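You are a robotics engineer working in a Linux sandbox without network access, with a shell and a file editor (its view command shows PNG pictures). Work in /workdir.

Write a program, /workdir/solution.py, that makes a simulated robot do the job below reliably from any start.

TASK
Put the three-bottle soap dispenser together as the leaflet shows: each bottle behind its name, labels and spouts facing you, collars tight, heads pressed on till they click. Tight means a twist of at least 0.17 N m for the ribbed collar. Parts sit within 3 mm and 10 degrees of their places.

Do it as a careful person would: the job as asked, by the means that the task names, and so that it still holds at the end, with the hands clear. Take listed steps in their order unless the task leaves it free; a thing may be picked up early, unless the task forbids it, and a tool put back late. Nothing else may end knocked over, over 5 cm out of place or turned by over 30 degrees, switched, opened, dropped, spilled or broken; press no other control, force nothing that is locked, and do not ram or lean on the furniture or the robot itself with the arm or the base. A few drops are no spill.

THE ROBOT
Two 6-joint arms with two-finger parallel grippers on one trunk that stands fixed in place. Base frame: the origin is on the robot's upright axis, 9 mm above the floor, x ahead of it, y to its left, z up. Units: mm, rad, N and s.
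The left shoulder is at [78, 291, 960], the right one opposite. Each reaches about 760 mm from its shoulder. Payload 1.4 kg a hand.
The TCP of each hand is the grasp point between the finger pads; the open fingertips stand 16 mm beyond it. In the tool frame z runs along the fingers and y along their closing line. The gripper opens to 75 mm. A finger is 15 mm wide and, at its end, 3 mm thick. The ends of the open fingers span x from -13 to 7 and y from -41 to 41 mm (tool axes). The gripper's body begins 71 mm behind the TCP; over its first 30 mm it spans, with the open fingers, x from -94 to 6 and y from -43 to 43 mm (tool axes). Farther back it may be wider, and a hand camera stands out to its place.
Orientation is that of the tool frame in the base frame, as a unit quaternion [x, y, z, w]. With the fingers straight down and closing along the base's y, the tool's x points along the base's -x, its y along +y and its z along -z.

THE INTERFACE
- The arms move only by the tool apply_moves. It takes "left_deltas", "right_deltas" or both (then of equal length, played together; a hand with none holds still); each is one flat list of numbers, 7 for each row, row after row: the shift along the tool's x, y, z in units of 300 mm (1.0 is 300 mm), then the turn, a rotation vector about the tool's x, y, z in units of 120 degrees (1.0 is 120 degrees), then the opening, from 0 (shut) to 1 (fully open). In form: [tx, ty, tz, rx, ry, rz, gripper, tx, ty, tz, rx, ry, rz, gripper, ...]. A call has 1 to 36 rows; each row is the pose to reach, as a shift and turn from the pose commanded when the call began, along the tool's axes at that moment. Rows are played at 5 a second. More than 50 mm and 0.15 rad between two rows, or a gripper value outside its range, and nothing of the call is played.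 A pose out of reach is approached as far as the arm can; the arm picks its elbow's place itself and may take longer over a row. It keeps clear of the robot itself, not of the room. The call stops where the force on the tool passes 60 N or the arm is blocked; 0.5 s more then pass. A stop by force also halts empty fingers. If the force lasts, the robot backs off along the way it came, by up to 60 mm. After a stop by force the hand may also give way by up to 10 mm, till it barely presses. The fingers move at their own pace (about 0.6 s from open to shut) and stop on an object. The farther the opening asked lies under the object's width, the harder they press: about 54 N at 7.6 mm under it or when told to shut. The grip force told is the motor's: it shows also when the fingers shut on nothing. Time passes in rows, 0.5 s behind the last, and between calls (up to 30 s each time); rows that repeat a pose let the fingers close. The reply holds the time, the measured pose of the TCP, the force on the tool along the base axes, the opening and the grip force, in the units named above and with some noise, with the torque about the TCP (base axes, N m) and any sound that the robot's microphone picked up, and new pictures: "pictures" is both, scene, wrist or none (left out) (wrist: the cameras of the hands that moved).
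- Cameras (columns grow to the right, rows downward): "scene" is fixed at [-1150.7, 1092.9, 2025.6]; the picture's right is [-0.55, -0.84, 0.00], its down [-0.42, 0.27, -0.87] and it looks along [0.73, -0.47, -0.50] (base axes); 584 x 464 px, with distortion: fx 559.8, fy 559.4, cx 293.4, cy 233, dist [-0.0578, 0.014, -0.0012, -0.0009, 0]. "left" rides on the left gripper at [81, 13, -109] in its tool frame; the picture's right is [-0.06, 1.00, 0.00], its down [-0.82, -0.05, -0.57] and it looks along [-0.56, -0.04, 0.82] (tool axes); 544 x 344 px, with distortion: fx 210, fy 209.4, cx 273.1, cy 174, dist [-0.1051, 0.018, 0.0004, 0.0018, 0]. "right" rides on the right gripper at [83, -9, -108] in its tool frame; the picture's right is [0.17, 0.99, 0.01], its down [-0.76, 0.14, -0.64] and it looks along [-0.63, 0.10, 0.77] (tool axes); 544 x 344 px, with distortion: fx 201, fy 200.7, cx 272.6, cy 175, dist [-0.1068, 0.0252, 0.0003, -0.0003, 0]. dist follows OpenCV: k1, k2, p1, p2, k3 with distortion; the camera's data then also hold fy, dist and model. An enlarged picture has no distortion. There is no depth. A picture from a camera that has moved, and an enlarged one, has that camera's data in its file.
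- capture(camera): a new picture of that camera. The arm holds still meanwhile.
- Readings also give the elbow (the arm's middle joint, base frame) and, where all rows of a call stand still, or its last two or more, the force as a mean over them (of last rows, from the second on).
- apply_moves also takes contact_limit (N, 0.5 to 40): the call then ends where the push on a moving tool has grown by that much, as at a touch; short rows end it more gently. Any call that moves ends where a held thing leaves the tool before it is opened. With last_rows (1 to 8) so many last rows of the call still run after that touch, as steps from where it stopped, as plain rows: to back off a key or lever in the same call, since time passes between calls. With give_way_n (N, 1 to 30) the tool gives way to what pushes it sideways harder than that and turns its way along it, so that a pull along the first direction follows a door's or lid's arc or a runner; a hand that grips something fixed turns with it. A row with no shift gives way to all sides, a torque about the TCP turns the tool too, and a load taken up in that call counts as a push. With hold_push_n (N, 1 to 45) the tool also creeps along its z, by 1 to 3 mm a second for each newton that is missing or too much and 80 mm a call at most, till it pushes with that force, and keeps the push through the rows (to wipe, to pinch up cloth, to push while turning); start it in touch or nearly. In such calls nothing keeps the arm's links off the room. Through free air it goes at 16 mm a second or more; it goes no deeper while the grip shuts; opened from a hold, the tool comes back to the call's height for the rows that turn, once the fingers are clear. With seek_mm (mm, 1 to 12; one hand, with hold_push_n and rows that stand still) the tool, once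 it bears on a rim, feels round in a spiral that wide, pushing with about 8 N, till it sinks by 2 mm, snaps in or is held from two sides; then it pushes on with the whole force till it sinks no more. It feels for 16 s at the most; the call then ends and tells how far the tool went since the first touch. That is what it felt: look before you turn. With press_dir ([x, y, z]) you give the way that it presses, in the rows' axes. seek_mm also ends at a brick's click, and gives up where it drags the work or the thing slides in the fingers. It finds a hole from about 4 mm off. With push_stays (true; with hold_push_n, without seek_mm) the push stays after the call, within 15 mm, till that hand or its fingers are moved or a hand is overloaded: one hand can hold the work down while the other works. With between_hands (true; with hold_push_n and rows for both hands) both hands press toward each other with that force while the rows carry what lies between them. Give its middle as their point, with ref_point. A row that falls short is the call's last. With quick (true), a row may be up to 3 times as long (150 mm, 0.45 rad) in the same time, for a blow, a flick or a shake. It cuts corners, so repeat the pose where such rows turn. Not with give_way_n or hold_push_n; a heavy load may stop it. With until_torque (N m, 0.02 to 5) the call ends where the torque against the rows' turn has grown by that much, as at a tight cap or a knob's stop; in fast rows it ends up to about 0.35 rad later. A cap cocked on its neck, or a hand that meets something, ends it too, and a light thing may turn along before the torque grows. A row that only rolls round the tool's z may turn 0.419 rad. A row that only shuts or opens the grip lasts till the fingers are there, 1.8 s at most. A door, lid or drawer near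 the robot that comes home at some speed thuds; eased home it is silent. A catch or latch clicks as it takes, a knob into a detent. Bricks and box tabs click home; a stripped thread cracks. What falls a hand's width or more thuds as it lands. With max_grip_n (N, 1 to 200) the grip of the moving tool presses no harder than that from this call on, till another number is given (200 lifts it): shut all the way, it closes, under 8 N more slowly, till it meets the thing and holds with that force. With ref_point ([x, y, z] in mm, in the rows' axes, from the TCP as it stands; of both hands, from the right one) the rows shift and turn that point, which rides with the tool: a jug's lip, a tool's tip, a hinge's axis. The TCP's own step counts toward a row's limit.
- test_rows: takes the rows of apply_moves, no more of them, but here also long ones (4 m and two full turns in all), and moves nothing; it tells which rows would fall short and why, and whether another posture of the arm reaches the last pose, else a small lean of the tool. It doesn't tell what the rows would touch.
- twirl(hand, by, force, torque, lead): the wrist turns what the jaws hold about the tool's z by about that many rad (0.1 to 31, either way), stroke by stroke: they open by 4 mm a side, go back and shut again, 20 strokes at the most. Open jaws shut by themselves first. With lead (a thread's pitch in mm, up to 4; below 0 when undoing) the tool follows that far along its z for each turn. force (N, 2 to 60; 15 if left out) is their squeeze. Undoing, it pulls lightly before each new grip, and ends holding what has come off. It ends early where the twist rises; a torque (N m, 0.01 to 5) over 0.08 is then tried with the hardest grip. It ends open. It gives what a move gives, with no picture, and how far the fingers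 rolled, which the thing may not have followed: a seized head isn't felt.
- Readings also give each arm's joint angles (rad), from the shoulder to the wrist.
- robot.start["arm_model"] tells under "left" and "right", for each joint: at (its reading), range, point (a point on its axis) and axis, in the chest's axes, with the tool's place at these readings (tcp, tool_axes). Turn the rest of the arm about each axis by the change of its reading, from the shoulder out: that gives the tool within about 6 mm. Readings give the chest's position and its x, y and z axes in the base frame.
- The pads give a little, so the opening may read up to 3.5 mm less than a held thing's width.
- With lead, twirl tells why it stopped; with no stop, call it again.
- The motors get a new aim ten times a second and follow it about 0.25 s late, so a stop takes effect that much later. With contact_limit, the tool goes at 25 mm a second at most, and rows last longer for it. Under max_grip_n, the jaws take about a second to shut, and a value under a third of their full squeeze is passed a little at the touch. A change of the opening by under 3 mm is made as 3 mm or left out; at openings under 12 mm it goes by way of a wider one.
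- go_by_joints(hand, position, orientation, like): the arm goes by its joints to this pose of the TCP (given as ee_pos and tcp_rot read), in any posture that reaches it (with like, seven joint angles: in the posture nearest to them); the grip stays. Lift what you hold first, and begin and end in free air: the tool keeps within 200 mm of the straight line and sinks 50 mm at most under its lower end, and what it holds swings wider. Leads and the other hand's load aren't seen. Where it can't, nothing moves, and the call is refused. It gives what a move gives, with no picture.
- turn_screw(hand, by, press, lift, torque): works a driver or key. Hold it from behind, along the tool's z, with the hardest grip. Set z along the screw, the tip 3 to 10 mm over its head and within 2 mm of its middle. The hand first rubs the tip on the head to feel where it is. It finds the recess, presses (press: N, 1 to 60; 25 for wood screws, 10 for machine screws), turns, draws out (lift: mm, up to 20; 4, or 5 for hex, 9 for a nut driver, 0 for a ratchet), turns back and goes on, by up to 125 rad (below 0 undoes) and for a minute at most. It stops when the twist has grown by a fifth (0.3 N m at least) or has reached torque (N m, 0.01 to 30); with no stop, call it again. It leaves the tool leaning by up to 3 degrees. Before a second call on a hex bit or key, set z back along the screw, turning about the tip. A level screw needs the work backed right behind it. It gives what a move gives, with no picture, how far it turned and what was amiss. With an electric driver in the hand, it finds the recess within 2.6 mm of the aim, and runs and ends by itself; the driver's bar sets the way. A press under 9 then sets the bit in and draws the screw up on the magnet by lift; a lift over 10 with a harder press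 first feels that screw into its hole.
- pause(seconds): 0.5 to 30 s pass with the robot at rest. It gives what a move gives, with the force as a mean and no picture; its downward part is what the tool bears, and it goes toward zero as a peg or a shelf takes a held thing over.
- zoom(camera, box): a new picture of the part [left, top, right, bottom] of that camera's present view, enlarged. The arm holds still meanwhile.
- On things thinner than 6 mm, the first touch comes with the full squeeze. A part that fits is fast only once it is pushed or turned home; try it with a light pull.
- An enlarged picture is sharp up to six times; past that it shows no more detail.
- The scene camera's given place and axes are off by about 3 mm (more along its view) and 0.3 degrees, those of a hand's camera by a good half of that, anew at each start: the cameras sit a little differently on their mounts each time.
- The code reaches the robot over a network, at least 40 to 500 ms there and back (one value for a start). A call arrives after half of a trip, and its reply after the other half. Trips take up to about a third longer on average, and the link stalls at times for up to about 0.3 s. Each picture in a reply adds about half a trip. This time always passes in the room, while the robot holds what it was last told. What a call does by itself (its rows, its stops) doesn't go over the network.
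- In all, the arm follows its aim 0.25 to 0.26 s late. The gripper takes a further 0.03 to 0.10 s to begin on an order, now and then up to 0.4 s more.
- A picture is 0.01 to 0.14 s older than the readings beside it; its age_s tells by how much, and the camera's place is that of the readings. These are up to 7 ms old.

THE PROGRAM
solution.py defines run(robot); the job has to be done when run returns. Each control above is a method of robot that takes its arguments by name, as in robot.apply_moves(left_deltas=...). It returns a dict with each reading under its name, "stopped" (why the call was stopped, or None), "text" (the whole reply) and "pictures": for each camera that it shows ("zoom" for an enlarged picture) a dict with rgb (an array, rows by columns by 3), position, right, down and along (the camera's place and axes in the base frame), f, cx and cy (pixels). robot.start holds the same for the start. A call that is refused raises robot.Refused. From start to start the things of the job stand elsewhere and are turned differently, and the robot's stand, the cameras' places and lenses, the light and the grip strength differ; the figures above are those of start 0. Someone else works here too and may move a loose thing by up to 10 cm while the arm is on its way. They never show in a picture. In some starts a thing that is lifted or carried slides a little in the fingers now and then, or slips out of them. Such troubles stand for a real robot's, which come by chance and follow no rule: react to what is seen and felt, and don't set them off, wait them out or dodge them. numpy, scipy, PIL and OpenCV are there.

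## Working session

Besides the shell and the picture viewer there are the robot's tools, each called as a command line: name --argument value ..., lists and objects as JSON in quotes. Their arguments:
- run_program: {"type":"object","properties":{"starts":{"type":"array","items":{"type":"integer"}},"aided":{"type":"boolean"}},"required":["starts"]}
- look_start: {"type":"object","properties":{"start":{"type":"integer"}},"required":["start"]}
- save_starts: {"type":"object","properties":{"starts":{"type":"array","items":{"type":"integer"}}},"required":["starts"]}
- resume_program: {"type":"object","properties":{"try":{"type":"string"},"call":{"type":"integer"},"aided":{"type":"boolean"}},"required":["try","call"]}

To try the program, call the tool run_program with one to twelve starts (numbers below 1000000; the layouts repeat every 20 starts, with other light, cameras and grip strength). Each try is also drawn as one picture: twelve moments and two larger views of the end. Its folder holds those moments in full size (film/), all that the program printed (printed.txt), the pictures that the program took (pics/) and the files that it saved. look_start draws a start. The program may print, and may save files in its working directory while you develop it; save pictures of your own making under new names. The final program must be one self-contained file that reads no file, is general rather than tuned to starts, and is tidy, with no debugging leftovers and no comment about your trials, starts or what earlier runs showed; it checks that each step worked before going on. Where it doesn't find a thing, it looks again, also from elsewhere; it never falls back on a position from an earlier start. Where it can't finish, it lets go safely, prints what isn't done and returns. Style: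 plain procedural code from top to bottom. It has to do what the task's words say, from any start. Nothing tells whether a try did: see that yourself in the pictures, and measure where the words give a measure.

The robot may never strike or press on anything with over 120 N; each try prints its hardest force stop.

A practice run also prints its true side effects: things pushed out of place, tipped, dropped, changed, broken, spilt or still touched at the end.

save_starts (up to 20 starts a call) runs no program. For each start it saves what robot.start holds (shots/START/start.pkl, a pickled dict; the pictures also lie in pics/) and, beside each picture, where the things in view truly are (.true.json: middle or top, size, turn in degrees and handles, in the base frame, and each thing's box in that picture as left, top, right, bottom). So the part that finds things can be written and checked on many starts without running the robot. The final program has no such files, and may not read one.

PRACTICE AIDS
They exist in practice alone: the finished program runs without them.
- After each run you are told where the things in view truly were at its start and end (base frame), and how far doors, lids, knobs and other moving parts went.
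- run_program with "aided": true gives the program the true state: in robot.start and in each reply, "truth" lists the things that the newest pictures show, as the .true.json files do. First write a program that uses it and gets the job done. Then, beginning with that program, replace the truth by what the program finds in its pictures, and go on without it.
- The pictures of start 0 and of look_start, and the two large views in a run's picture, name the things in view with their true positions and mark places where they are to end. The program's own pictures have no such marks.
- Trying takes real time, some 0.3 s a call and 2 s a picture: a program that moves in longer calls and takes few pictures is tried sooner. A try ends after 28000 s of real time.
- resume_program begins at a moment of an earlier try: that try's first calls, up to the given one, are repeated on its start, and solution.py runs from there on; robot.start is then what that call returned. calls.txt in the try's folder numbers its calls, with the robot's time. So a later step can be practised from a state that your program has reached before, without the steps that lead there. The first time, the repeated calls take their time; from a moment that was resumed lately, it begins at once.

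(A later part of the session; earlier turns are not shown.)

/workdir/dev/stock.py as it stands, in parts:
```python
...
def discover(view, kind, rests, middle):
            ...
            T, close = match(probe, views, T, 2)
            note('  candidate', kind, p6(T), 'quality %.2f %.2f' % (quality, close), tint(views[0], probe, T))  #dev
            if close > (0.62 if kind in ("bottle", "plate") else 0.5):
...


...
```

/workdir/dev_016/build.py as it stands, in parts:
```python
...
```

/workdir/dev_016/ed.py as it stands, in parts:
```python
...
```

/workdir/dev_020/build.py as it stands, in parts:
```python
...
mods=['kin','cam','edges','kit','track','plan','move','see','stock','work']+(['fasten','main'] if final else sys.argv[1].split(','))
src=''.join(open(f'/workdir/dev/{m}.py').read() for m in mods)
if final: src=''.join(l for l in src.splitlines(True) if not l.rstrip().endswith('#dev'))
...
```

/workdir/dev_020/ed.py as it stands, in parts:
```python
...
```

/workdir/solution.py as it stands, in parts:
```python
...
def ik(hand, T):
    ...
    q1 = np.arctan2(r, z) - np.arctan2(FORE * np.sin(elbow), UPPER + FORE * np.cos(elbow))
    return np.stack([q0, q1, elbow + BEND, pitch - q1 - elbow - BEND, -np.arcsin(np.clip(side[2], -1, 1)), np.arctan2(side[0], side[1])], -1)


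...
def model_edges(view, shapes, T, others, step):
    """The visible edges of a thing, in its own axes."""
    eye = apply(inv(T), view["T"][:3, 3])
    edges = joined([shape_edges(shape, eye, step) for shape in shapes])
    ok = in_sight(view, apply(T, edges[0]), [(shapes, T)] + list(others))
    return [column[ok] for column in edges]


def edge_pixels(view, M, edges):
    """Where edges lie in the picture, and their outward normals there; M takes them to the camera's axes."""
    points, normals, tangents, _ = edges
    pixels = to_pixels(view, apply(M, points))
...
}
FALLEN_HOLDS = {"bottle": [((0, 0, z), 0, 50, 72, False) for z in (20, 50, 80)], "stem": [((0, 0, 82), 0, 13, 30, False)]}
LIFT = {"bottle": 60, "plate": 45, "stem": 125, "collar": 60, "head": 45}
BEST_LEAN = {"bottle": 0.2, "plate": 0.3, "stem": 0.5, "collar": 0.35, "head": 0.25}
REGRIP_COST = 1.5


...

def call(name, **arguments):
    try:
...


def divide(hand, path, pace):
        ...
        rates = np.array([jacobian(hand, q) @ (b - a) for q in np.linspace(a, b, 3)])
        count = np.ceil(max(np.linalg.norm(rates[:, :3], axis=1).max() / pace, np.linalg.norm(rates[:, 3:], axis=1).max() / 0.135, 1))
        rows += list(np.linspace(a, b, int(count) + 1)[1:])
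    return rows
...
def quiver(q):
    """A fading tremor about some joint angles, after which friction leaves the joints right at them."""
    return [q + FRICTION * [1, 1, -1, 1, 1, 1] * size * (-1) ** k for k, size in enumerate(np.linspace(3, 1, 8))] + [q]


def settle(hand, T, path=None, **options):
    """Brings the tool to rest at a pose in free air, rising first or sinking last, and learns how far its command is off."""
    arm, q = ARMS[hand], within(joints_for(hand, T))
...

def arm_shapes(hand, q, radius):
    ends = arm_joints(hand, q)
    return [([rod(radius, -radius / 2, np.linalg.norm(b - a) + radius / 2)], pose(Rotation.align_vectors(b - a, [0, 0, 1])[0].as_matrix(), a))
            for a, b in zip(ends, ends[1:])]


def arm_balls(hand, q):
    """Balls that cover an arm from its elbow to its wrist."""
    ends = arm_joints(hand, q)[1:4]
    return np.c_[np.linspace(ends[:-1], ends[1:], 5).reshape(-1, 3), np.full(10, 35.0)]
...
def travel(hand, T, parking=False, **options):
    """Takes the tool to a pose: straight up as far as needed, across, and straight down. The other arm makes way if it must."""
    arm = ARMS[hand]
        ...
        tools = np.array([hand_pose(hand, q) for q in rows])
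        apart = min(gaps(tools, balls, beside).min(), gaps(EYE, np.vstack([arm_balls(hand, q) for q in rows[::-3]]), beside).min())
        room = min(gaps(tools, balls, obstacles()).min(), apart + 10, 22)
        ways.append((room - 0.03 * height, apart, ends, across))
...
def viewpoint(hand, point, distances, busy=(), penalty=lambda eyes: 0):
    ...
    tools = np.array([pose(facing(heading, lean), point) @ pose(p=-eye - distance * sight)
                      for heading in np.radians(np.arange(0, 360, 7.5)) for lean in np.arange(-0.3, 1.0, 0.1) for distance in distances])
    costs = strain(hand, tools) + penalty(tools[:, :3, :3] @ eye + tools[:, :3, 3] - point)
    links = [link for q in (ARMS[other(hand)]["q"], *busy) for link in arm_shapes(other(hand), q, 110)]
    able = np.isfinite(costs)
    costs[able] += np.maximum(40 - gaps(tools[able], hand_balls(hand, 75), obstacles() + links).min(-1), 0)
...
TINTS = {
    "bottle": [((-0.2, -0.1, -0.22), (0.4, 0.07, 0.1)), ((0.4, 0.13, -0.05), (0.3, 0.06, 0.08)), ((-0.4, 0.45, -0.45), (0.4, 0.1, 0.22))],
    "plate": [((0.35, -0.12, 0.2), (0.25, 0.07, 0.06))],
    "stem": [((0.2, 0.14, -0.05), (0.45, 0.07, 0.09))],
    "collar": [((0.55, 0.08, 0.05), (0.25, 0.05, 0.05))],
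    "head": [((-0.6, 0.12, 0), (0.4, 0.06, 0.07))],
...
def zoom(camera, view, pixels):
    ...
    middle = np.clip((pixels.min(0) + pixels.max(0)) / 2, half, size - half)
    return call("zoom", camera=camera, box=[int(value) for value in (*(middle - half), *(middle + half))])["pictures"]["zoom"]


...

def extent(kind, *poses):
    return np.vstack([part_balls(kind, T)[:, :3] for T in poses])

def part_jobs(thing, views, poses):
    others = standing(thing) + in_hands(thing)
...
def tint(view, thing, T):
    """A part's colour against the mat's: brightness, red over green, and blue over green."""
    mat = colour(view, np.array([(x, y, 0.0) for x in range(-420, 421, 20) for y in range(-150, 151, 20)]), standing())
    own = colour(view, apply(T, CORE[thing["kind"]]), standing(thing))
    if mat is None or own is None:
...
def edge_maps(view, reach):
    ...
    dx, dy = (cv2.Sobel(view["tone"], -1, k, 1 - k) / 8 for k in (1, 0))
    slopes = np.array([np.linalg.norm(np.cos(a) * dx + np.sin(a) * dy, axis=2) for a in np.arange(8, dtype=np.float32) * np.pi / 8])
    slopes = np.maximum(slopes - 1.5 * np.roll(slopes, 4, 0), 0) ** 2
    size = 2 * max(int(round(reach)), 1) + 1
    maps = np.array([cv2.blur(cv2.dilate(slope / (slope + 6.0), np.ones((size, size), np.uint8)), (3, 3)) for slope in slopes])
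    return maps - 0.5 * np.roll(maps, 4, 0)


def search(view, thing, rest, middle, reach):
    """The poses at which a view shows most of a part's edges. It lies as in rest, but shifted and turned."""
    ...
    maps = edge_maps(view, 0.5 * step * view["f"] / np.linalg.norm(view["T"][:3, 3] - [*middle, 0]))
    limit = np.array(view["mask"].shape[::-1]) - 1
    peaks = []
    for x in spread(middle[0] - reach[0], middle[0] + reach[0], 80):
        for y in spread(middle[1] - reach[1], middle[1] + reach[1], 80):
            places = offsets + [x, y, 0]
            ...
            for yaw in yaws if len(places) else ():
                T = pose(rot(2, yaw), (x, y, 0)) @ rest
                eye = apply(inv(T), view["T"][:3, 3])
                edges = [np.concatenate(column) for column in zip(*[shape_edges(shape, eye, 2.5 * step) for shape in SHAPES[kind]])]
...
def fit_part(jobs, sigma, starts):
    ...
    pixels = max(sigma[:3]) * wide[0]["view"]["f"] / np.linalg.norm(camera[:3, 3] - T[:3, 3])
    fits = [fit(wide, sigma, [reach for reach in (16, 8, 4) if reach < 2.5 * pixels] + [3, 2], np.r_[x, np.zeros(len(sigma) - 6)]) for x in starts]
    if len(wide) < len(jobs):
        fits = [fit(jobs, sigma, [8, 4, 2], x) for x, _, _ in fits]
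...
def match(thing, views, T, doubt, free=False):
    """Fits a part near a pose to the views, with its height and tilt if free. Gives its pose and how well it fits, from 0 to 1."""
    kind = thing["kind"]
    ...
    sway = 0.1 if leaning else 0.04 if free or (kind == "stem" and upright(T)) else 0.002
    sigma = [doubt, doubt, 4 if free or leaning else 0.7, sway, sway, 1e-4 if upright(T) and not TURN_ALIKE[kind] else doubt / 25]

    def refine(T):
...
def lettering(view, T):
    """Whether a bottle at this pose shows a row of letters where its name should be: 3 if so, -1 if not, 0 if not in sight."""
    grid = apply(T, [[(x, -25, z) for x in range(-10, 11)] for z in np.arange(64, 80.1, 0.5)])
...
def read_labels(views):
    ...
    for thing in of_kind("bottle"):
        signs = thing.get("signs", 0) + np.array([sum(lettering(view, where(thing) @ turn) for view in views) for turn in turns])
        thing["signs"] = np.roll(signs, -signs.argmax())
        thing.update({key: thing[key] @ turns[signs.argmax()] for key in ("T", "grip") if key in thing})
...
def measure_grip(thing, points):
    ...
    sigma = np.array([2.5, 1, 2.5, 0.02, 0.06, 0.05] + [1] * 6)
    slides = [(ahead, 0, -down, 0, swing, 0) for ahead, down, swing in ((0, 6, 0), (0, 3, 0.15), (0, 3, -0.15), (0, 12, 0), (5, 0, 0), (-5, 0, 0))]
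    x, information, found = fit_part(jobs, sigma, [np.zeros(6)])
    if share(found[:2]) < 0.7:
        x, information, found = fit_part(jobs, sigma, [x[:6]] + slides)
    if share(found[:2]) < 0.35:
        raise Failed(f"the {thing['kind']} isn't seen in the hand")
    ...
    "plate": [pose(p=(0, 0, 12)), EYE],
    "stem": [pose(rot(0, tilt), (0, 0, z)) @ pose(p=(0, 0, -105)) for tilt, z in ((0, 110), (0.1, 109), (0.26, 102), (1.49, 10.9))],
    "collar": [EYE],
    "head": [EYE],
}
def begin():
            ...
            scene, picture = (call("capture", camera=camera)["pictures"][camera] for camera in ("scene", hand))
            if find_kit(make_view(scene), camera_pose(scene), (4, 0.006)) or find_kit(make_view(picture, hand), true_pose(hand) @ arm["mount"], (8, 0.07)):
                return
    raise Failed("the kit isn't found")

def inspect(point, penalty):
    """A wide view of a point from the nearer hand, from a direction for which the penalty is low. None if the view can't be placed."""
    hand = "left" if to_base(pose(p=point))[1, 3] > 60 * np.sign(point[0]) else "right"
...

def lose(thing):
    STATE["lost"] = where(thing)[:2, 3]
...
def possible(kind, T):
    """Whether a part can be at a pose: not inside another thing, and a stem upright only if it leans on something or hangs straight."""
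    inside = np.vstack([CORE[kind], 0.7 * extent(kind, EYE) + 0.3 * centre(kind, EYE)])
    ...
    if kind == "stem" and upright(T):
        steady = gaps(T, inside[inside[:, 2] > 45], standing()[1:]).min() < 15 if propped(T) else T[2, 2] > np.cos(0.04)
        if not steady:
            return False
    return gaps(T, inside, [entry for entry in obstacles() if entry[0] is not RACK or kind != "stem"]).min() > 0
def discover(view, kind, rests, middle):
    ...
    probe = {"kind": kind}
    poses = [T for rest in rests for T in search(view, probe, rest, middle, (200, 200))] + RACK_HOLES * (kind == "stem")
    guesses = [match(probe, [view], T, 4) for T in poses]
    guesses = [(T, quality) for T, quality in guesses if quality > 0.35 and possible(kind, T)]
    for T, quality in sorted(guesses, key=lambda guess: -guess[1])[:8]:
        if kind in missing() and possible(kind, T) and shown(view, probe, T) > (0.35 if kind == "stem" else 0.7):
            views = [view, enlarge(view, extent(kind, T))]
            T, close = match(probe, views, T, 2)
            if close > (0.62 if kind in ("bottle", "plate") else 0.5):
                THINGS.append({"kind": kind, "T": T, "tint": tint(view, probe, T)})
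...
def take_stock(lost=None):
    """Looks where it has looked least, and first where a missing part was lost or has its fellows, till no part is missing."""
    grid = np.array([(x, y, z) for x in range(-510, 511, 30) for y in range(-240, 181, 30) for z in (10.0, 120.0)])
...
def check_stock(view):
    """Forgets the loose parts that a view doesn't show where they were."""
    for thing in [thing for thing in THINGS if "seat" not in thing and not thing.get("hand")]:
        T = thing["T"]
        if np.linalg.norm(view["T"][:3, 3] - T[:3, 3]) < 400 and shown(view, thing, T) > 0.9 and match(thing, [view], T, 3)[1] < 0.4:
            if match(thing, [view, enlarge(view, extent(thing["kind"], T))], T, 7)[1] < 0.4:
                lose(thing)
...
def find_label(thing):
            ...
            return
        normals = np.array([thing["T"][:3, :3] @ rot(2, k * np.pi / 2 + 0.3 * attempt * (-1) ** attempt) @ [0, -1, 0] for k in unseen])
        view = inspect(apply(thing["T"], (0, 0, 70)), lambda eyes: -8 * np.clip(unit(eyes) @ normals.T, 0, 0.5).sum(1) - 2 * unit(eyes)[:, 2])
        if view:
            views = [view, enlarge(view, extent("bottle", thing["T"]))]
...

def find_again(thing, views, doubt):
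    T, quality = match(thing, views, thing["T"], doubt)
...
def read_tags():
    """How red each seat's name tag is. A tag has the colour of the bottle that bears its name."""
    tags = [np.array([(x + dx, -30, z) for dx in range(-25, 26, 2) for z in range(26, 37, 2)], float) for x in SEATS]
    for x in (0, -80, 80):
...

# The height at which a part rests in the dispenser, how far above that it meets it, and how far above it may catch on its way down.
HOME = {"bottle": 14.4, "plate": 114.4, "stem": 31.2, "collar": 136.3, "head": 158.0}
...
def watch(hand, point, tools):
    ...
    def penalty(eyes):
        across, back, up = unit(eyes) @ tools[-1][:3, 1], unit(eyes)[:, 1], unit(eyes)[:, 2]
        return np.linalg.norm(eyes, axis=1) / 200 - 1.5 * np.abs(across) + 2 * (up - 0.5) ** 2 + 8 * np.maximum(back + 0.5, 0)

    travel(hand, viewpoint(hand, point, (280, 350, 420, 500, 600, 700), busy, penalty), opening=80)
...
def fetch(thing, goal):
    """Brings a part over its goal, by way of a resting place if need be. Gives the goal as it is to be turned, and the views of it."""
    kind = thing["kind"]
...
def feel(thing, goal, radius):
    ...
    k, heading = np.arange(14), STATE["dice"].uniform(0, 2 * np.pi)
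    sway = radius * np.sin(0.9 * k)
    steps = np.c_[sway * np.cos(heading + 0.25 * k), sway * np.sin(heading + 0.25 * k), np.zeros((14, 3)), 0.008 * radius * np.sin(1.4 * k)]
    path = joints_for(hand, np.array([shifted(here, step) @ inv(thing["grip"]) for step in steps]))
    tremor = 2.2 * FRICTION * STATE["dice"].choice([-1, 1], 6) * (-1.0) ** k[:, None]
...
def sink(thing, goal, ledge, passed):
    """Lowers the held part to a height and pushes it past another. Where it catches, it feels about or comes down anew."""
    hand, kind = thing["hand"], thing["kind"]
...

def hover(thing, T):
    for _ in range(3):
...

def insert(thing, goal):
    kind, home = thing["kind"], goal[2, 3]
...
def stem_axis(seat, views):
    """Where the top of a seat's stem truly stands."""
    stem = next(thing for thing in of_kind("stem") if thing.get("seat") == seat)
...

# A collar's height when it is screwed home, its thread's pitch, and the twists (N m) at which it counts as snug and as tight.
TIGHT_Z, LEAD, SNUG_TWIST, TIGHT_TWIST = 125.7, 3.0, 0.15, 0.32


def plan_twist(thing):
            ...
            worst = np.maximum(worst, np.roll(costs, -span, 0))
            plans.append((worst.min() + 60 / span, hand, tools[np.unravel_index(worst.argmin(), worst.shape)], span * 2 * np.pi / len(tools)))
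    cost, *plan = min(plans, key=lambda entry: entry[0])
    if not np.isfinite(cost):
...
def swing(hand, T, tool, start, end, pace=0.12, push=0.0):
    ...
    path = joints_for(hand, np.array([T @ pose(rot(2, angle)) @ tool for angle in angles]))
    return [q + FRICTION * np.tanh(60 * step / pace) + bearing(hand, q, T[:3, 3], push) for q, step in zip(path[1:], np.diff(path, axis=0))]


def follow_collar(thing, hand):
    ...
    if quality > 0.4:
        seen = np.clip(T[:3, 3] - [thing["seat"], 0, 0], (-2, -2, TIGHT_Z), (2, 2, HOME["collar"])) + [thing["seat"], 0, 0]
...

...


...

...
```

```bash
cd /workdir && cat > tmp/tidy2.py <<'EOF'
import sys; sys.path.insert(0,'/workdir/dev')
from ed import *
def doc(f,line,text): sub(f,line+'\n',line+'\n    """'+text+'"""\n')
sub('kin','''    return np.stack([q0, q1, elbow + BEND, pitch - q1 - elbow - BEND, -np.arcsin(np.clip(side[2], -1, 1)), np.arctan2(side[0], side[1])], -1)
''','''    q4, q5 = -np.arcsin(np.clip(side[2], -1, 1)), np.arctan2(side[0], side[1])
    return np.stack([q0, q1, elbow + BEND, pitch - q1 - elbow - BEND, q4, q5], -1)
''')
sub('plan','''FALLEN_HOLDS = {"bottle": [((0, 0, z), 0, 50, 72, False) for z in (20, 50, 80)], "stem": [((0, 0, 82), 0, 13, 30, False)]}
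''','''FALLEN_HOLDS = {
    "bottle": [((0, 0, z), 0, 50, 72, False) for z in (20, 50, 80)],
    "stem": [((0, 0, 82), 0, 13, 30, False)],
}
''')
# move
doc('move','def call(name, **arguments):',"Calls one of the robot's controls, keeps its readings and counts the clicks heard.")
sub('move','''        count = np.ceil(max(np.linalg.norm(rates[:, :3], axis=1).max() / pace, np.linalg.norm(rates[:, 3:], axis=1).max() / 0.135, 1))
''','''        shift, turn = np.linalg.norm(rates.reshape(3, 2, 3), axis=2).max(0)
        count = np.ceil(max(shift / pace, turn / 0.135, 1))
''')
sub('move','''    return [q + FRICTION * [1, 1, -1, 1, 1, 1] * size * (-1) ** k for k, size in enumerate(np.linspace(3, 1, 8))] + [q]
''','''    return [q + FRICTION * [1, 1, -1, 1, 1, 1] * size * (-1) ** k for k, size in enumerate(np.linspace(3, 1, 8))] + [q]
''')
sub('move','"""Brings the tool to rest at a pose in free air, rising first or sinking last, and learns how far its command is off."""','"""Brings the tool to rest at a pose, rising first or sinking last, and learns how far its command is off."""')
func('move','arm_shapes','''
def arm_shapes(hand, q, radius):
    """Rods that cover an arm, and their poses."""
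    ends = arm_joints(hand, q)
    links = np.diff(ends, axis=0)
    rods = [[rod(radius, -radius / 2, np.linalg.norm(link) + radius / 2)] for link in links]
    poses = [pose(Rotation.align_vectors(link, [0, 0, 1])[0].as_matrix(), end) for link, end in zip(links, ends)]
    return list(zip(rods, poses))
''')
sub('move','"""Takes the tool to a pose: straight up as far as needed, across, and straight down. The other arm makes way if it must."""','"""Takes the tool to a pose: up as far as needed, across, and down. The other arm makes way if it must."""')
sub('move','''        apart = min(gaps(tools, balls, beside).min(), gaps(EYE, np.vstack([arm_balls(hand, q) for q in rows[::-3]]), beside).min())
''','''        forearms = np.vstack([arm_balls(hand, q) for q in rows[::-3]])
        apart = min(gaps(tools, balls, beside).min(), gaps(EYE, forearms, beside).min())
''')
sub('move','''                      for heading in np.radians(np.arange(0, 360, 7.5)) for lean in np.arange(-0.3, 1.0, 0.1) for distance in distances])
''','''                      for heading in np.radians(np.arange(0, 360, 7.5))
                      for lean in np.arange(-0.3, 1.0, 0.1)
                      for distance in distances])
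''')
# see
sub('see','''    "bottle": [((-0.2, -0.1, -0.22), (0.4, 0.07, 0.1)), ((0.4, 0.13, -0.05), (0.3, 0.06, 0.08)), ((-0.4, 0.45, -0.45), (0.4, 0.1, 0.22))],
''','''    "bottle": [((-0.2, -0.1, -0.22), (0.4, 0.07, 0.1)),
               ((0.4, 0.13, -0.05), (0.3, 0.06, 0.08)),
               ((-0.4, 0.45, -0.45), (0.4, 0.1, 0.22))],
''')
sub('see','''    return call("zoom", camera=camera, box=[int(value) for value in (*(middle - half), *(middle + half))])["pictures"]["zoom"]
''','''    corners = [int(value) for value in (*(middle - half), *(middle + half))]
    return call("zoom", camera=camera, box=corners)["pictures"]["zoom"]
''')
doc('see','def extent(kind, *poses):','Points all through a part at each of these poses.')
func('see','part_jobs','''
def part_jobs(thing, views, placing):
    """Jobs for fit that hold a part against the views; placing(x) is the pose tried."""
    job = {"shapes": SHAPES[thing["kind"]], "others": standing(thing) + in_hands(thing), "slack": 0.15}
    return [dict(job, view=view, poses=lambda x, view=view: (view["T"], placing(x))) for view in views]
''')
sub('see','''    mat = colour(view, np.array([(x, y, 0.0) for x in range(-420, 421, 20) for y in range(-150, 151, 20)]), standing())
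''','''    grid = np.array([(x, y, 0.0) for x in range(-420, 421, 20) for y in range(-150, 151, 20)])
    mat = colour(view, grid, standing())
''')
sub('see','''    slopes = np.array([np.linalg.norm(np.cos(a) * dx + np.sin(a) * dy, axis=2) for a in np.arange(8, dtype=np.float32) * np.pi / 8])
''','''    angles = np.arange(8, dtype=np.float32) * np.pi / 8
    slopes = np.array([np.linalg.norm(np.cos(a) * dx + np.sin(a) * dy, axis=2) for a in angles])
''')
sub('see','''    size = 2 * max(int(round(reach)), 1) + 1
    maps = np.array([cv2.blur(cv2.dilate(slope / (slope + 6.0), np.ones((size, size), np.uint8)), (3, 3)) for slope in slopes])
''','''    square = np.ones([2 * max(int(round(reach)), 1) + 1] * 2, np.uint8)
    maps = np.array([cv2.blur(cv2.dilate(slope / (slope + 6.0), square), (3, 3)) for slope in slopes])
''')
sub('see','''                eye = apply(inv(T), view["T"][:3, 3])
                edges = [np.concatenate(column) for column in zip(*[shape_edges(shape, eye, 2.5 * step) for shape in SHAPES[kind]])]
                edges = [column[~hidden([(SHAPES[kind], EYE)], eye, edges[0])] for column in edges]
                across = edge_pixels(view, inv(view["T"]) @ T, edges)[1]
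                facings = np.round(np.arctan2(across[:, 1], across[:, 0]) * 8 / np.pi).astype(int) % 8
                pixels = project(view, places[:, None] + apply(T, edges[0]) - [x, y, 0]).round().astype(int)
                column, row = np.moveaxis(np.clip(pixels, 0, limit), -1, 0)
                scores = np.where((pixels >= 0).all(-1) & (pixels <= limit).all(-1) & (view["mask"][row, column] == 0), maps[facings, row, column], 0.2).mean(1)
''','''                scores = edge_scores(view, maps, kind, pose(rot(2, yaw), (x, y, 0)) @ rest, places - [x, y, 0])
''')
sub('see','''                T = pose(rot(2, yaw), (x, y, 0)) @ rest
''','')
sub('see','''    limit = np.array(view["mask"].shape[::-1]) - 1
''','')
sub('see','def search(view, thing, rest, middle, reach):','''def edge_scores(view, maps, kind, T, shifts):
    """How much of a part's edges the edge maps show for each shift from a pose."""
    eye = apply(inv(T), view["T"][:3, 3])
    edges = joined([shape_edges(shape, eye, 2.5 * SEARCH_STEP[kind]) for shape in SHAPES[kind]])
    visible = ~hidden([(SHAPES[kind], EYE)], eye, edges[0])
    edges = [column[visible] for column in edges]
    across = edge_pixels(view, inv(view["T"]) @ T, edges)[1]
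    facings = np.round(np.arctan2(across[:, 1], across[:, 0]) * 8 / np.pi).astype(int) % 8
    pixels = project(view, shifts[:, None] + apply(T, edges[0])).round().astype(int)
    clipped = np.clip(pixels, 0, np.array(view["mask"].shape[::-1]) - 1)
    column, row = np.moveaxis(clipped, -1, 0)
    seen = (pixels == clipped).all(-1) & (view["mask"][row, column] == 0)
    return np.where(seen, maps[facings, row, column], 0.2).mean(1)


def search(view, thing, rest, middle, reach):''')
sub('see','''    fits = [fit(wide, sigma, [reach for reach in (16, 8, 4) if reach < 2.5 * pixels] + [3, 2], np.r_[x, np.zeros(len(sigma) - 6)]) for x in starts]
''','''    reaches = [reach for reach in (16, 8, 4) if reach < 2.5 * pixels] + [3, 2]
    fits = [fit(wide, sigma, reaches, np.r_[x, np.zeros(len(sigma) - 6)]) for x in starts]
''')
sub('see','"""Fits a part near a pose to the views, with its height and tilt if free. Gives its pose and how well it fits, from 0 to 1."""','"""Fits a part near a pose to the views, with its height and tilt if free. Gives its pose and how well it fits."""')
sub('see','''    sigma = [doubt, doubt, 4 if free or leaning else 0.7, sway, sway, 1e-4 if upright(T) and not TURN_ALIKE[kind] else doubt / 25]
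''','''    turn = 1e-4 if upright(T) and not TURN_ALIKE[kind] else doubt / 25
    sigma = [doubt, doubt, 4 if free or leaning else 0.7, sway, sway, turn]
''')
sub('see','"""Whether a bottle at this pose shows a row of letters where its name should be: 3 if so, -1 if not, 0 if not in sight."""','"""Whether a bottle at this pose shows a row of letters in front: 3 if so, -1 if not, 0 if that isn\'t in sight."""')
sub('see','''        signs = thing.get("signs", 0) + np.array([sum(lettering(view, where(thing) @ turn) for view in views) for turn in turns])
''','''        signs = np.array([sum(lettering(view, where(thing) @ turn) for view in views) for turn in turns])
        signs += thing.get("signs", 0)
''')
sub('see','''    slides = [(ahead, 0, -down, 0, swing, 0) for ahead, down, swing in ((0, 6, 0), (0, 3, 0.15), (0, 3, -0.15), (0, 12, 0), (5, 0, 0), (-5, 0, 0))]
''','')
sub('see','''        x, information, found = fit_part(jobs, sigma, [x[:6]] + slides)
''','''        slides = [(0, 6, 0), (0, 3, 0.15), (0, 3, -0.15), (0, 12, 0), (5, 0, 0), (-5, 0, 0)]
        starts = [x[:6]] + [(ahead, 0, -down, 0, tilt, 0) for ahead, down, tilt in slides]
        x, information, found = fit_part(jobs, sigma, starts)
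''')
# stock
sub('stock','''    "stem": [pose(rot(0, tilt), (0, 0, z)) @ pose(p=(0, 0, -105)) for tilt, z in ((0, 110), (0.1, 109), (0.26, 102), (1.49, 10.9))],
''','''    "stem": [pose(rot(0, tilt), (0, 0, z)) @ pose(p=(0, 0, -105))
             for tilt, z in ((0, 110), (0.1, 109), (0.26, 102), (1.49, 10.9))],
''')
sub('stock','''            if find_kit(make_view(scene), camera_pose(scene), (4, 0.006)) or find_kit(make_view(picture, hand), true_pose(hand) @ arm["mount"], (8, 0.07)):
                return
''','''            if find_kit(make_view(scene), camera_pose(scene), (4, 0.006)):
                return
            if find_kit(make_view(picture, hand), true_pose(hand) @ arm["mount"], (8, 0.07)):
                return
''')
sub('stock','"""A wide view of a point from the nearer hand, from a direction for which the penalty is low. None if the view can\'t be placed."""','"""A view of a point from the nearer hand and from a side with a low penalty, or None if it can\'t be placed."""')
doc('stock','def lose(thing):','Forgets a part, so that it is looked for anew round the place where it was.')
sub('stock','"""Whether a part can be at a pose: not inside another thing, and a stem upright only if it leans on something or hangs straight."""','"""Whether a part can be at a pose: not inside a thing, and a stem upright only if it leans or hangs straight."""')
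sub('stock','''        steady = gaps(T, inside[inside[:, 2] > 45], standing()[1:]).min() < 15 if propped(T) else T[2, 2] > np.cos(0.04)
        if not steady:
''','''        leans = gaps(T, inside[inside[:, 2] > 45], standing()[1:]).min() < 15
        if not (leans if propped(T) else T[2, 2] > np.cos(0.04)):
''')
sub('stock','''    poses = [T for rest in rests for T in search(view, probe, rest, middle, (200, 200))] + RACK_HOLES * (kind == "stem")
    guesses = [match(probe, [view], T, 4) for T in poses]
''','''    poses = [T for rest in rests for T in search(view, probe, rest, middle, 200)]
    guesses = [match(probe, [view], T, 4) for T in poses + (RACK_HOLES if kind == "stem" else [])]
''')
sub('see','reach[0], middle[0] + reach[0]','reach, middle[0] + reach'); sub('see','reach[1], middle[1] + reach[1]','reach, middle[1] + reach')
sub('stock','for T, quality in sorted(guesses, key=lambda guess: -guess[1])[:8]:','for T, _ in sorted(guesses, key=lambda guess: -guess[1])[:8]:')
sub('stock',"T, close = match(probe, views, T, 2)","T, quality = match(probe, views, T, 2)")
sub('stock',"(quality, close)","(_, quality)"); sub('stock','if close > (0.62','if quality > (0.62')
sub('stock','"""Looks where it has looked least, and first where a missing part was lost or has its fellows, till no part is missing."""','"""Looks about till no part is missing: first where one was lost or has its fellows, then where it has not yet."""')
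sub('stock','''    for thing in [thing for thing in THINGS if "seat" not in thing and not thing.get("hand")]:
        T = thing["T"]
        if np.linalg.norm(view["T"][:3, 3] - T[:3, 3]) < 400 and shown(view, thing, T) > 0.9 and match(thing, [view], T, 3)[1] < 0.4:
''','''    for thing in [thing for thing in THINGS if "seat" not in thing and "hand" not in thing]:
        T = thing["T"]
        plain = np.linalg.norm(view["T"][:3, 3] - T[:3, 3]) < 400 and shown(view, thing, T) > 0.9
        if plain and match(thing, [view], T, 3)[1] < 0.4:
''')
sub('stock','''        normals = np.array([thing["T"][:3, :3] @ rot(2, k * np.pi / 2 + 0.3 * attempt * (-1) ** attempt) @ [0, -1, 0] for k in unseen])
        view = inspect(apply(thing["T"], (0, 0, 70)), lambda eyes: -8 * np.clip(unit(eyes) @ normals.T, 0, 0.5).sum(1) - 2 * unit(eyes)[:, 2])
''','''        aside = 0.3 * attempt * (-1) ** attempt
        normals = np.array([thing["T"][:3, :3] @ rot(2, k * np.pi / 2 + aside) @ [0, -1, 0] for k in unseen])
        view = inspect(apply(thing["T"], (0, 0, 70)),
                       lambda eyes: -8 * np.clip(unit(eyes) @ normals.T, 0, 0.5).sum(1) - 2 * unit(eyes)[:, 2])
''')
doc('stock','def find_again(thing, views, doubt):','Measures a known part anew, or gives it up for lost.')
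sub('stock','''    tags = [np.array([(x + dx, -30, z) for dx in range(-25, 26, 2) for z in range(26, 37, 2)], float) for x in SEATS]''','''    tags = [np.array([(x + dx, -30, z) for dx in range(-25, 26, 2) for z in range(26, 37, 2)], float) for x in SEATS]''')
# work
sub('work','# The height at which a part rests in the dispenser, how far above that it meets it, and how far above it may catch on its way down.','# The height at which a part rests in the dispenser, how far above that it first meets it, and how far above that\n# it may catch on its way down.')
sub('work','''        return np.linalg.norm(eyes, axis=1) / 200 - 1.5 * np.abs(across) + 2 * (up - 0.5) ** 2 + 8 * np.maximum(back + 0.5, 0)
''','''        distance = np.linalg.norm(eyes, axis=1)
        return distance / 200 - 1.5 * np.abs(across) + 2 * (up - 0.5) ** 2 + 8 * np.maximum(back + 0.5, 0)
''')
sub('work','"""Brings a part over its goal, by way of a resting place if need be. Gives the goal as it is to be turned, and the views of it."""','"""Brings a part over its goal, if need be by way of a resting place. Gives the goal, turned to suit, and views."""')
sub('work','''    sway = radius * np.sin(0.9 * k)
    steps = np.c_[sway * np.cos(heading + 0.25 * k), sway * np.sin(heading + 0.25 * k), np.zeros((14, 3)), 0.008 * radius * np.sin(1.4 * k)]
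''','''    sway, twist = radius * np.sin(0.9 * k), 0.008 * radius * np.sin(1.4 * k)
    steps = np.c_[sway * np.cos(heading + 0.25 * k), sway * np.sin(heading + 0.25 * k), np.zeros((14, 3)), twist]
''')
sub('work','"""Lowers the held part to a height and pushes it past another. Where it catches, it feels about or comes down anew."""','"""Lowers the held part to one height and pushes it past another, feeling about or coming down anew if need be."""')
doc('work','def hover(thing, T):','Brings the held part to rest at a pose.')
doc('work','def insert(thing, goal):','Lowers the held part into its place, past each ledge on its way.')
sub('work','"""Where the top of a seat\'s stem truly stands."""','"""Where the top of a seat\'s stem is seen."""')
# fasten
sub('fasten','''# A collar's height when it is screwed home, its thread's pitch, and the twists (N m) at which it counts as snug and as tight.
TIGHT_Z, LEAD, SNUG_TWIST, TIGHT_TWIST = 125.7, 3.0, 0.15, 0.32
''','''# A collar's height when it is screwed home, its thread's pitch, and the twists (N m) at which it is snug and tight.
TIGHT_Z, LEAD = 125.7, 3.0
SNUG_TWIST, TIGHT_TWIST = 0.15, 0.32
''')
sub('fasten','''            plans.append((worst.min() + 60 / span, hand, tools[np.unravel_index(worst.argmin(), worst.shape)], span * 2 * np.pi / len(tools)))
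''','''            tool = tools[np.unravel_index(worst.argmin(), worst.shape)]
            plans.append((worst.min() + 60 / span, hand, tool, span * 2 * np.pi / len(tools)))
''')
sub('fasten','''    return [q + FRICTION * np.tanh(60 * step / pace) + bearing(hand, q, T[:3, 3], push) for q, step in zip(path[1:], np.diff(path, axis=0))]
''','''    leads = FRICTION * np.tanh(60 * np.diff(path, axis=0) / pace)
    return [q + lead + bearing(hand, q, T[:3, 3], push) for q, lead in zip(path[1:], leads)]
''')
sub('fasten','''        seen = np.clip(T[:3, 3] - [thing["seat"], 0, 0], (-2, -2, TIGHT_Z), (2, 2, HOME["collar"])) + [thing["seat"], 0, 0]
''','''        seen = np.clip(T[:3, 3], (thing["seat"] - 2, -2, TIGHT_Z), (thing["seat"] + 2, 2, HOME["collar"]))
''')
sub('fasten','''    angle = (start + end) / 2 + between(thing["T"] @ pose(rot(2, (start + end) / 2)) @ tool, hand_pose(hand))[5]
''','''    middle = (start + end) / 2
    angle = middle + between(thing["T"] @ pose(rot(2, middle)) @ tool, hand_pose(hand))[5]
''')
sub('fasten','"""Screws a collar down in long strokes with a light grip till it is snug, and then tight in a slow one with a firm grip."""','"""Screws a collar snug in long strokes with a light grip, and then tight in a slow one with a firm grip."""')
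sub('fasten','''    watch(other(hand), thing["T"][:3, 3], [thing["T"] @ pose(rot(2, part * span)) @ tool for part in (0, 1, 0.5)])''','''    watch(other(hand), thing["T"][:3, 3], [thing["T"] @ pose(rot(2, part * span)) @ tool for part in (0, 1, 0.5)])''')
sub('fasten','''        costs = {hand: hold_costs(hand, thing, thing["T"]) + hold_costs(hand, thing, goal) + own_costs(thing) for hand in ARMS}
''','''        costs = {hand: hold_costs(hand, thing, thing["T"]) + hold_costs(hand, thing, goal) + own_costs(thing)
                 for hand in ARMS}
''')
# main
sub('main','"""The part for a seat: of the bottles the one with its tag\'s colour, else the loose one that has given least trouble."""','"""The part for a seat: the bottle with its tag\'s colour, else the loose part that has given least trouble."""')
sub('main','''    return min(loose, key=lambda thing: (np.linalg.norm(thing["T"][:2, 3] - [seat, 0]) > 30, thing.get("tries", 0), -thing["T"][0, 3]))
''','''    there = [thing for thing in loose if np.linalg.norm(thing["T"][:2, 3] - [seat, 0]) <= 30]
    return min(there or loose, key=lambda thing: (thing.get("tries", 0), -thing["T"][0, 3]))
''')
sub('main','"""Returns a held part to where it was taken from, or a stem to the rack. At the third attempt it is left where it has got to."""','"""Returns a held part to where it was taken, or a stem to the rack. A third attempt leaves it where it is."""')
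sub('main','if thing.get("hand")]:','if "hand" in thing]:')
sub('main','''        return [(kind, seat) for kind, seat in steps if not any(thing.get("done") and thing["seat"] == seat for thing in of_kind(kind))]
''','''        done = [(thing["kind"], thing["seat"]) for thing in THINGS if thing.get("done")]
        return [step for step in steps if step not in done]
''')
EOF
python3 tmp/tidy2.py && python3 dev/build.py final && python3 dev/lint.py && awk 'length($0)>120{print NR": "$0}' solution.py; cat dev/lint.py; cat dev/dry.py | head -100
```

```text
unused: ['run']
1916 lines, longest 127
975:     balls = np.vstack([hand_balls(hand, arm["width"])] + [part_balls(thing["kind"], thing["grip"]) for thing in held_by(hand)])
1239:     if detail < 0.45 or slant < 0.25 or not in_sight(view, grid[::4, ::4].reshape(-1, 3), standing() + in_hands()).all():
import symtable,builtins,sys,re
src=open('/workdir/solution.py').read(); top=symtable.symtable(src,'s','exec')
g={s.get_name() for s in top.get_symbols() if s.is_assigned() or s.is_imported() or s.is_namespace()}; used=set()
def walk(t):
    for s in t.get_symbols():
        if s.is_global() and s.is_referenced():
            used.add(s.get_name())
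            if s.get_name() not in g and not hasattr(builtins,s.get_name()): print('undefined',s.get_name(),'in',t.get_name())
    for c in t.get_children(): walk(c)
walk(top); print('unused:',sorted(g-used)); print(len(src.splitlines()),'lines, longest',max(map(len,src.splitlines())))
# kinematic dry run with a crude ray-cast renderer: catches logic errors only
import sys,pickle,time; sys.path.insert(0,'/workdir/dev')
import truth as TR, replay as RP
src=open('/workdir/solution.py').read(); exec(compile(src,'/workdir/solution.py','exec'))
COL=dict(bottle=[(0.05,-.15,-.25),(.5,.13,-.05),(-.3,.45,-.5)],plate=[(.45,-.12,.2)],stem=[(.5,.14,-.05)],collar=[(.55,.08,.05)],head=[(-.6,.12,0)])
MATC=np.array([85,100,105.])
def tc(t): return MATC*np.exp([t[0]+t[1],t[0],t[0]+t[2]])
class Dry:
    offline=True
    class Refused(Exception): pass
    def __init__(s,n,hook=None):
        st=TR.start(n); s.n=0; s.t=0; s.hook=hook; s.truth=None; s.st=st; g=np.random.default_rng(n)
        b=[t for t in TR.things(n) if t['name']=='dispenser holder'][0]
        s.th=np.array([*b['centre'][:2],b['foot_top_z'][0],np.radians(b['yaw']),.97])
        s.q={h:read_joints(st,h) for h in SIDE}; s.w={h:75. for h in SIDE}; s.mount={h:inv(fk(h,s.q[h]))@camera_pose(st['pictures'][h]) for h in SIDE}
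        s.W=[dict(kind='bottle',T=pose(rot(2,g.uniform(0,6.3)),(x,-70,0)),c=tc(c)) for x,c in zip((-200,-290,-390),COL['bottle'])]
        s.W+=[dict(kind='plate',T=pose(rot(2,g.uniform(-.3,.3)),(-288,113,12)))]+[dict(kind='stem',T=pose(p=(x,111,5))) for x in (349,301,252)]
        if n==5: s.W[4]["T"][:2,3]=358,83
        s.W+=[dict(kind='collar',T=pose(p=(x,g.uniform(-40,15),0))) for x in (385,300,215)]+[dict(kind='head',T=pose(rot(2,g.uniform(0,6.3)),(x,g.uniform(-130,-90),0))) for x in (395,290,225)]
        s.tq=0; s.start=s.last=s.reply(); s.start['pictures']={c:s.render(c) for c in ('scene','left','right')}
    def tool(s,h): return to_kit(fk(h,s.q[h]),s.th)
    def reply(s,text='',stopped=None):
        r=dict(text=text,stopped=stopped,pictures={},time_s=s.t)
        for h,q in s.q.items():
            T=fk(h,q); k=SIDE[h]
            r.update({h+'_joint angles':[k*q[0],q[1],0,q[2],q[3],k*q[4]+np.pi/2,k*q[5]],h+'_ee_pos':list(T[:3,3]),h+'_tcp_rot':list(Rotation.from_matrix(T[:3,:3]).as_quat()),h+'_gripper_width':s.w[h],h+'_ft_force':[0,0,0.],h+'_ft_torque':[0,0,s.tq],h+'_finger_force':0})
        s.last=r; return r
    def render(s,c,bx=None):
        p={k:v for k,v in s.st['pictures'][c].items()}; H,W=p['rgb'].shape[:2]; C=camera_pose(p) if c=='scene' else fk(c,s.q[c])@s.mount[c]
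        if bx:
            K=np.array([[p['f'],0,p['cx']],[0,p['fy'],p['cy']],[0,0,1]]); u=cv2.undistortPoints(np.array([[[(bx[0]+bx[2])/2,(bx[1]+bx[3])/2]]]),K,np.array(p['dist']))[0,0]
            f=p['f']*W/(bx[2]-bx[0])/(1+.15*u@u); p.update(f=f,fy=f,cx=W/2-f*u[0],cy=H/2-f*u[1],dist=None)
        K=np.array([[p['f'],0,p['cx']],[0,p['fy'],p['cy']],[0,0,1]]); px=np.stack(np.meshgrid(np.arange(W),np.arange(H)),-1).astype(np.float32)
        u=cv2.undistortPoints(px.reshape(-1,1,2),K,None if p['dist'] is None else np.array(p['dist'])).reshape(H,W,2)
        Ck=to_kit(C,s.th); rays=np.concatenate([u,np.ones((H,W,1))],-1)@Ck[:3,:3].T; depth=np.full((H,W),1e9); im=np.full((H,W,3),120.)
        p.update(position=C[:3,3],right=C[:3,0],down=C[:3,1],along=C[:3,2])
        L=[([box(-700,700,-300,400,-50,-8)],EYE,(220,170,90)),(MAT,EYE,MATC),(HOLDER[:-3],EYE,(200,200,195)),(RACK,EYE,(170,170,170))]+[([dict(x,low=x['low']-[0,.3,0])],EYE,tc(COL['bottle'][k])) for k,x in zip((2,1,0),HOLDER[-3:])]
        for t in s.W:
            L.append((SHAPES[t['kind']],t['T'],t.get('c',tc(COL[t['kind']][0]))))
            if t['kind']=='bottle': L.append(([box(-14,14,-25.2,-24,70,74)],t['T'],(20,20,20)))
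        for shapes,T,col in L:
            e=apply(inv(T),Ck[:3,3])
            for sh in shapes:
                lo,hi=sh['low'],sh['high']; cc=np.array(col,float)
                if sh['kind']=='hole': lo=lo-[0,0,.5]; hi=hi+[0,0,.05]; cc=cc*.45
                P=apply(inv(Ck)@T,[(x,y,z) for x in (lo[0],hi[0]) for y in (lo[1],hi[1]) for z in (lo[2],hi[2])]); sl=np.s_[:,:]
                if P[:,2].max()<0: continue
                if P[:,2].min()>10 and (hi-lo).max()<140:
                    U=to_pixels(p,P); a=np.clip(U.min(0)-12,0,[W,H]).astype(int); b=np.clip(U.max(0)+12,0,[W,H]).astype(int); sl=np.s_[a[1]:b[1],a[0]:b[0]]
                    if (b<=a).any(): continue
                r=rays[sl]@T[:3,:3]+1e-9; a,b=(lo-e)/r,(hi-e)/r; m=np.minimum(a,b); en,le=m.max(-1),np.maximum(a,b).min(-1); shade=np.array([.7,.82,1])[m.argmax(-1)]
                if sh['kind']!='box':
                    o=e[:2]-(lo+hi)[:2]/2; sq=(r[...,:2]**2).sum(-1); ne=-(r[...,:2]@o)/sq; hf=np.sqrt(np.maximum(ne**2-(o@o-hi[1]**2)/sq,0))
                    shade=np.where(ne-hf>en,.8,shade); en,le=np.maximum(en,ne-hf),np.minimum(le,ne+hf)
                hit=(en<le)&(en>0)&(en<depth[sl]); depth[sl][hit]=en[hit]; im[sl][hit]=shade[hit][:,None]*cc
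        p['rgb']=np.clip(cv2.GaussianBlur(im,(0,0),.7),0,255).astype(np.uint8); return p
    def capture(s,camera): s.n+=1; r=s.reply(); r['pictures']={camera:s.render(camera)}; return r
    def zoom(s,camera,box): s.n+=1; r=s.reply(); r['pictures']={'zoom':s.render(camera,box)}; return r
    def floor(s,t,N):
        on=abs(N[1,3])<8 and abs(N[0,3])<80
        if t['kind']=='stem' and N[0,3]>230 and abs(N[1,3]-111)<8: return 5
        if t['kind']=='plate' and on and abs(N[0,3])>20: return 136.2
        if t['kind']=='head' and on and not t.get('on'): return 163.5
        return HOME[t['kind']] if on else 0
    def apply_moves(s,max_grip_n=None,until_torque=None,**kw):
        s.n+=1; (key,d),=kw.items(); h=key.split('_')[0]; d=np.reshape(d,(-1,7)); s.__dict__.setdefault('cmd',dict(s.q)); T0=fk(h,s.cmd[h]); text=''; assert len(d)<=36; last=EYE; s.t+=.7+.2*len(d); s.tq=0
        for row in d:
            D=pose(expm(row[3:6]*np.radians(120)),row[:3]*300); st=between(last,D); last=D
            assert np.linalg.norm(st[:3])<50 and np.linalg.norm(st[3:])<.15 and 0<=row[6]<=1,st
            q0=s.q[h]; c=s.cmd[h]=ik(h,T0@D); s.q[h]=np.clip(q0,c-FRICTION,c+FRICTION)*.7+.3*c; held=[t for t in s.W if t.get('hand')==h]
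            for t in held:
                if row[6]*75>s.w[h]+1:
                    del t['hand']; held=[]
                    if not t.get('thread'): t['T']=pose(rot(2,np.arctan2(t['T'][1,0],t['T'][0,0])),(*centre(t['kind'],t['T'])[:2],s.floor(t,t['T'])))
                    if 13<t['T'][2,3]!=136.2: t['T'][:2,3]=round(t['T'][0,3]/68)*68,0
                    continue
                N=s.tool(h)@t['grip']; z=s.floor(t,N if t['T'][2,3]>s.floor(t,t['T'])+.01 else t['T'])
                if t.get('thread'):
                    a=between(t['T'],N)[5]; t['T']=raised(t['T']@pose(rot(2,a)),a*3/6.283); s.tq=.6*(t['T'][2,3]<125.7); t['T'][2,3]=max(t['T'][2,3],125.5); continue
                if N[2,3]<z and t['T'][2,2]>.9:
                    if t['kind']=='head' and z>160 and N[2,3]<z-90: text='heard: snap'; t['on']=True; z=158
                    N=at_height(N if N[2,3]>z-5 else t['T'],z); th=STATE['theta'].copy(); STATE['theta'][:5]=s.th; s.q[h]=ik(h,to_base(N@inv(t['grip']))); STATE['theta']=th
                t['T']=N
            if not held:
                w0=s.w[h]; s.w[h]=row[6]*75
                for t in s.W[::-1] if row[6]==0 else ():
                    if t['kind']=='collar' and abs(t['T'][2,3]-136.3)<1: t['thread']=True
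                    y=np.linspace(-w0/2,w0/2,200)/s.th[4]; P=apply(inv(t['T'])@s.tool(h),PAD/s.th[4]+y[:,None]*[0,1,0]); ins=gaps(EYE,np.c_[P,0*y],[(SHAPES[t['kind']],EYE)])<4
                    if ins.any(): t.update(hand=h,grip=inv(s.tool(h))@t['T']); s.w[h]=dict(plate=39,bottle=21,stem=12,collar=32,head=24)[t['kind']]; break
            if until_torque and s.tq: s.cmd[h]=s.q[h]; return s.reply(stopped='the torque grew')
            if s.hook and (why:=s.hook(s,h)): s.cmd[h]=s.q[h]; return s.reply(stopped=why)
        return s.reply(text)
def dry(n,hook=None):
    global Logged,CAP
    Logged=lambda r:r; r=Dry(n,hook); run(r)
    for t in r.W: print(t['kind'],p6(t['T']))
    return r
if __name__=='__main__': dry(int(sys.argv[1]))
```

```bash
cd /workdir && python3 - <<'E'
import sys; sys.path.insert(0,'dev')
from ed import *
sub('move','''    balls = np.vstack([hand_balls(hand, arm["width"])] + [part_balls(thing["kind"], thing["grip"]) for thing in held_by(hand)])
''','''    load = [part_balls(thing["kind"], thing["grip"]) for thing in held_by(hand)]
    balls = np.vstack([hand_balls(hand, arm["width"]), *load])
''')
sub('see','''    if detail < 0.45 or slant < 0.25 or not in_sight(view, grid[::4, ::4].reshape(-1, 3), standing() + in_hands()).all():
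''','''    clear = in_sight(view, grid[::4, ::4].reshape(-1, 3), standing() + in_hands()).all()
    if detail < 0.45 or slant < 0.25 or not clear:
''')
E
python3 dev/build.py final && python3 dev/lint.py
cat > dev/regress.py <<'E'
"""regress.py RUN: feeds a run's logged replies to solution.py and compares its calls"""
import sys,pickle,cv2,numpy as np
f=open(f'/workdir/runs/{sys.argv[1]}/log.pkl','rb')
def nxt():
    n,k,r=pickle.load(f)
    for p in r['pictures'].values(): p['rgb']=cv2.imdecode(np.frombuffer(p['rgb'],np.uint8),-1)
    return n,k,r
class R:
    class Refused(Exception): pass
    start=nxt()[2]; n=0; worst=0
    def __getattr__(s,name):
        def g(**kw):
            n,k,r=nxt(); R.n+=1
            if n!=name or k.keys()!=kw.keys() or any(np.shape(k[a])!=np.shape(kw[a]) for a in k): print('differs at',R.n,n,name,'worst before',R.worst); sys.exit()
            R.worst=max([R.worst]+[np.abs(np.subtract(k[a],kw[a])).max() for a in k if a!='camera'])
            return r
        return g
G={}; exec(compile(open('/workdir/solution.py').read(),'/workdir/solution.py','exec'),G); G['run'](R()); print('same',R.n,R.worst)
E
(python3 dev/regress.py 019_start505 > tmp/r1.txt 2>&1 &) ; python3 dev/regress.py 019_start506; sleep 5; cat tmp/r1.txt; grep -m1 " press 8" runs/019_start50[56]/notes.txt | cut -c1-60
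```

```text
unused: ['run']
1918 lines, longest 120
Trouble with the left bottle: stopped in row 5 (left hand): the held thing left the tool; the commanded pose is now the measured one
differs at 617 apply_moves apply_moves worst before 0
differs at 528 apply_moves apply_moves worst before 0
runs/019_start505/notes.txt:[528 1240s 71c 27.7m]   press 8 
runs/019_start506/notes.txt:[617 1362s 85c 33.9m]   press 8 
```

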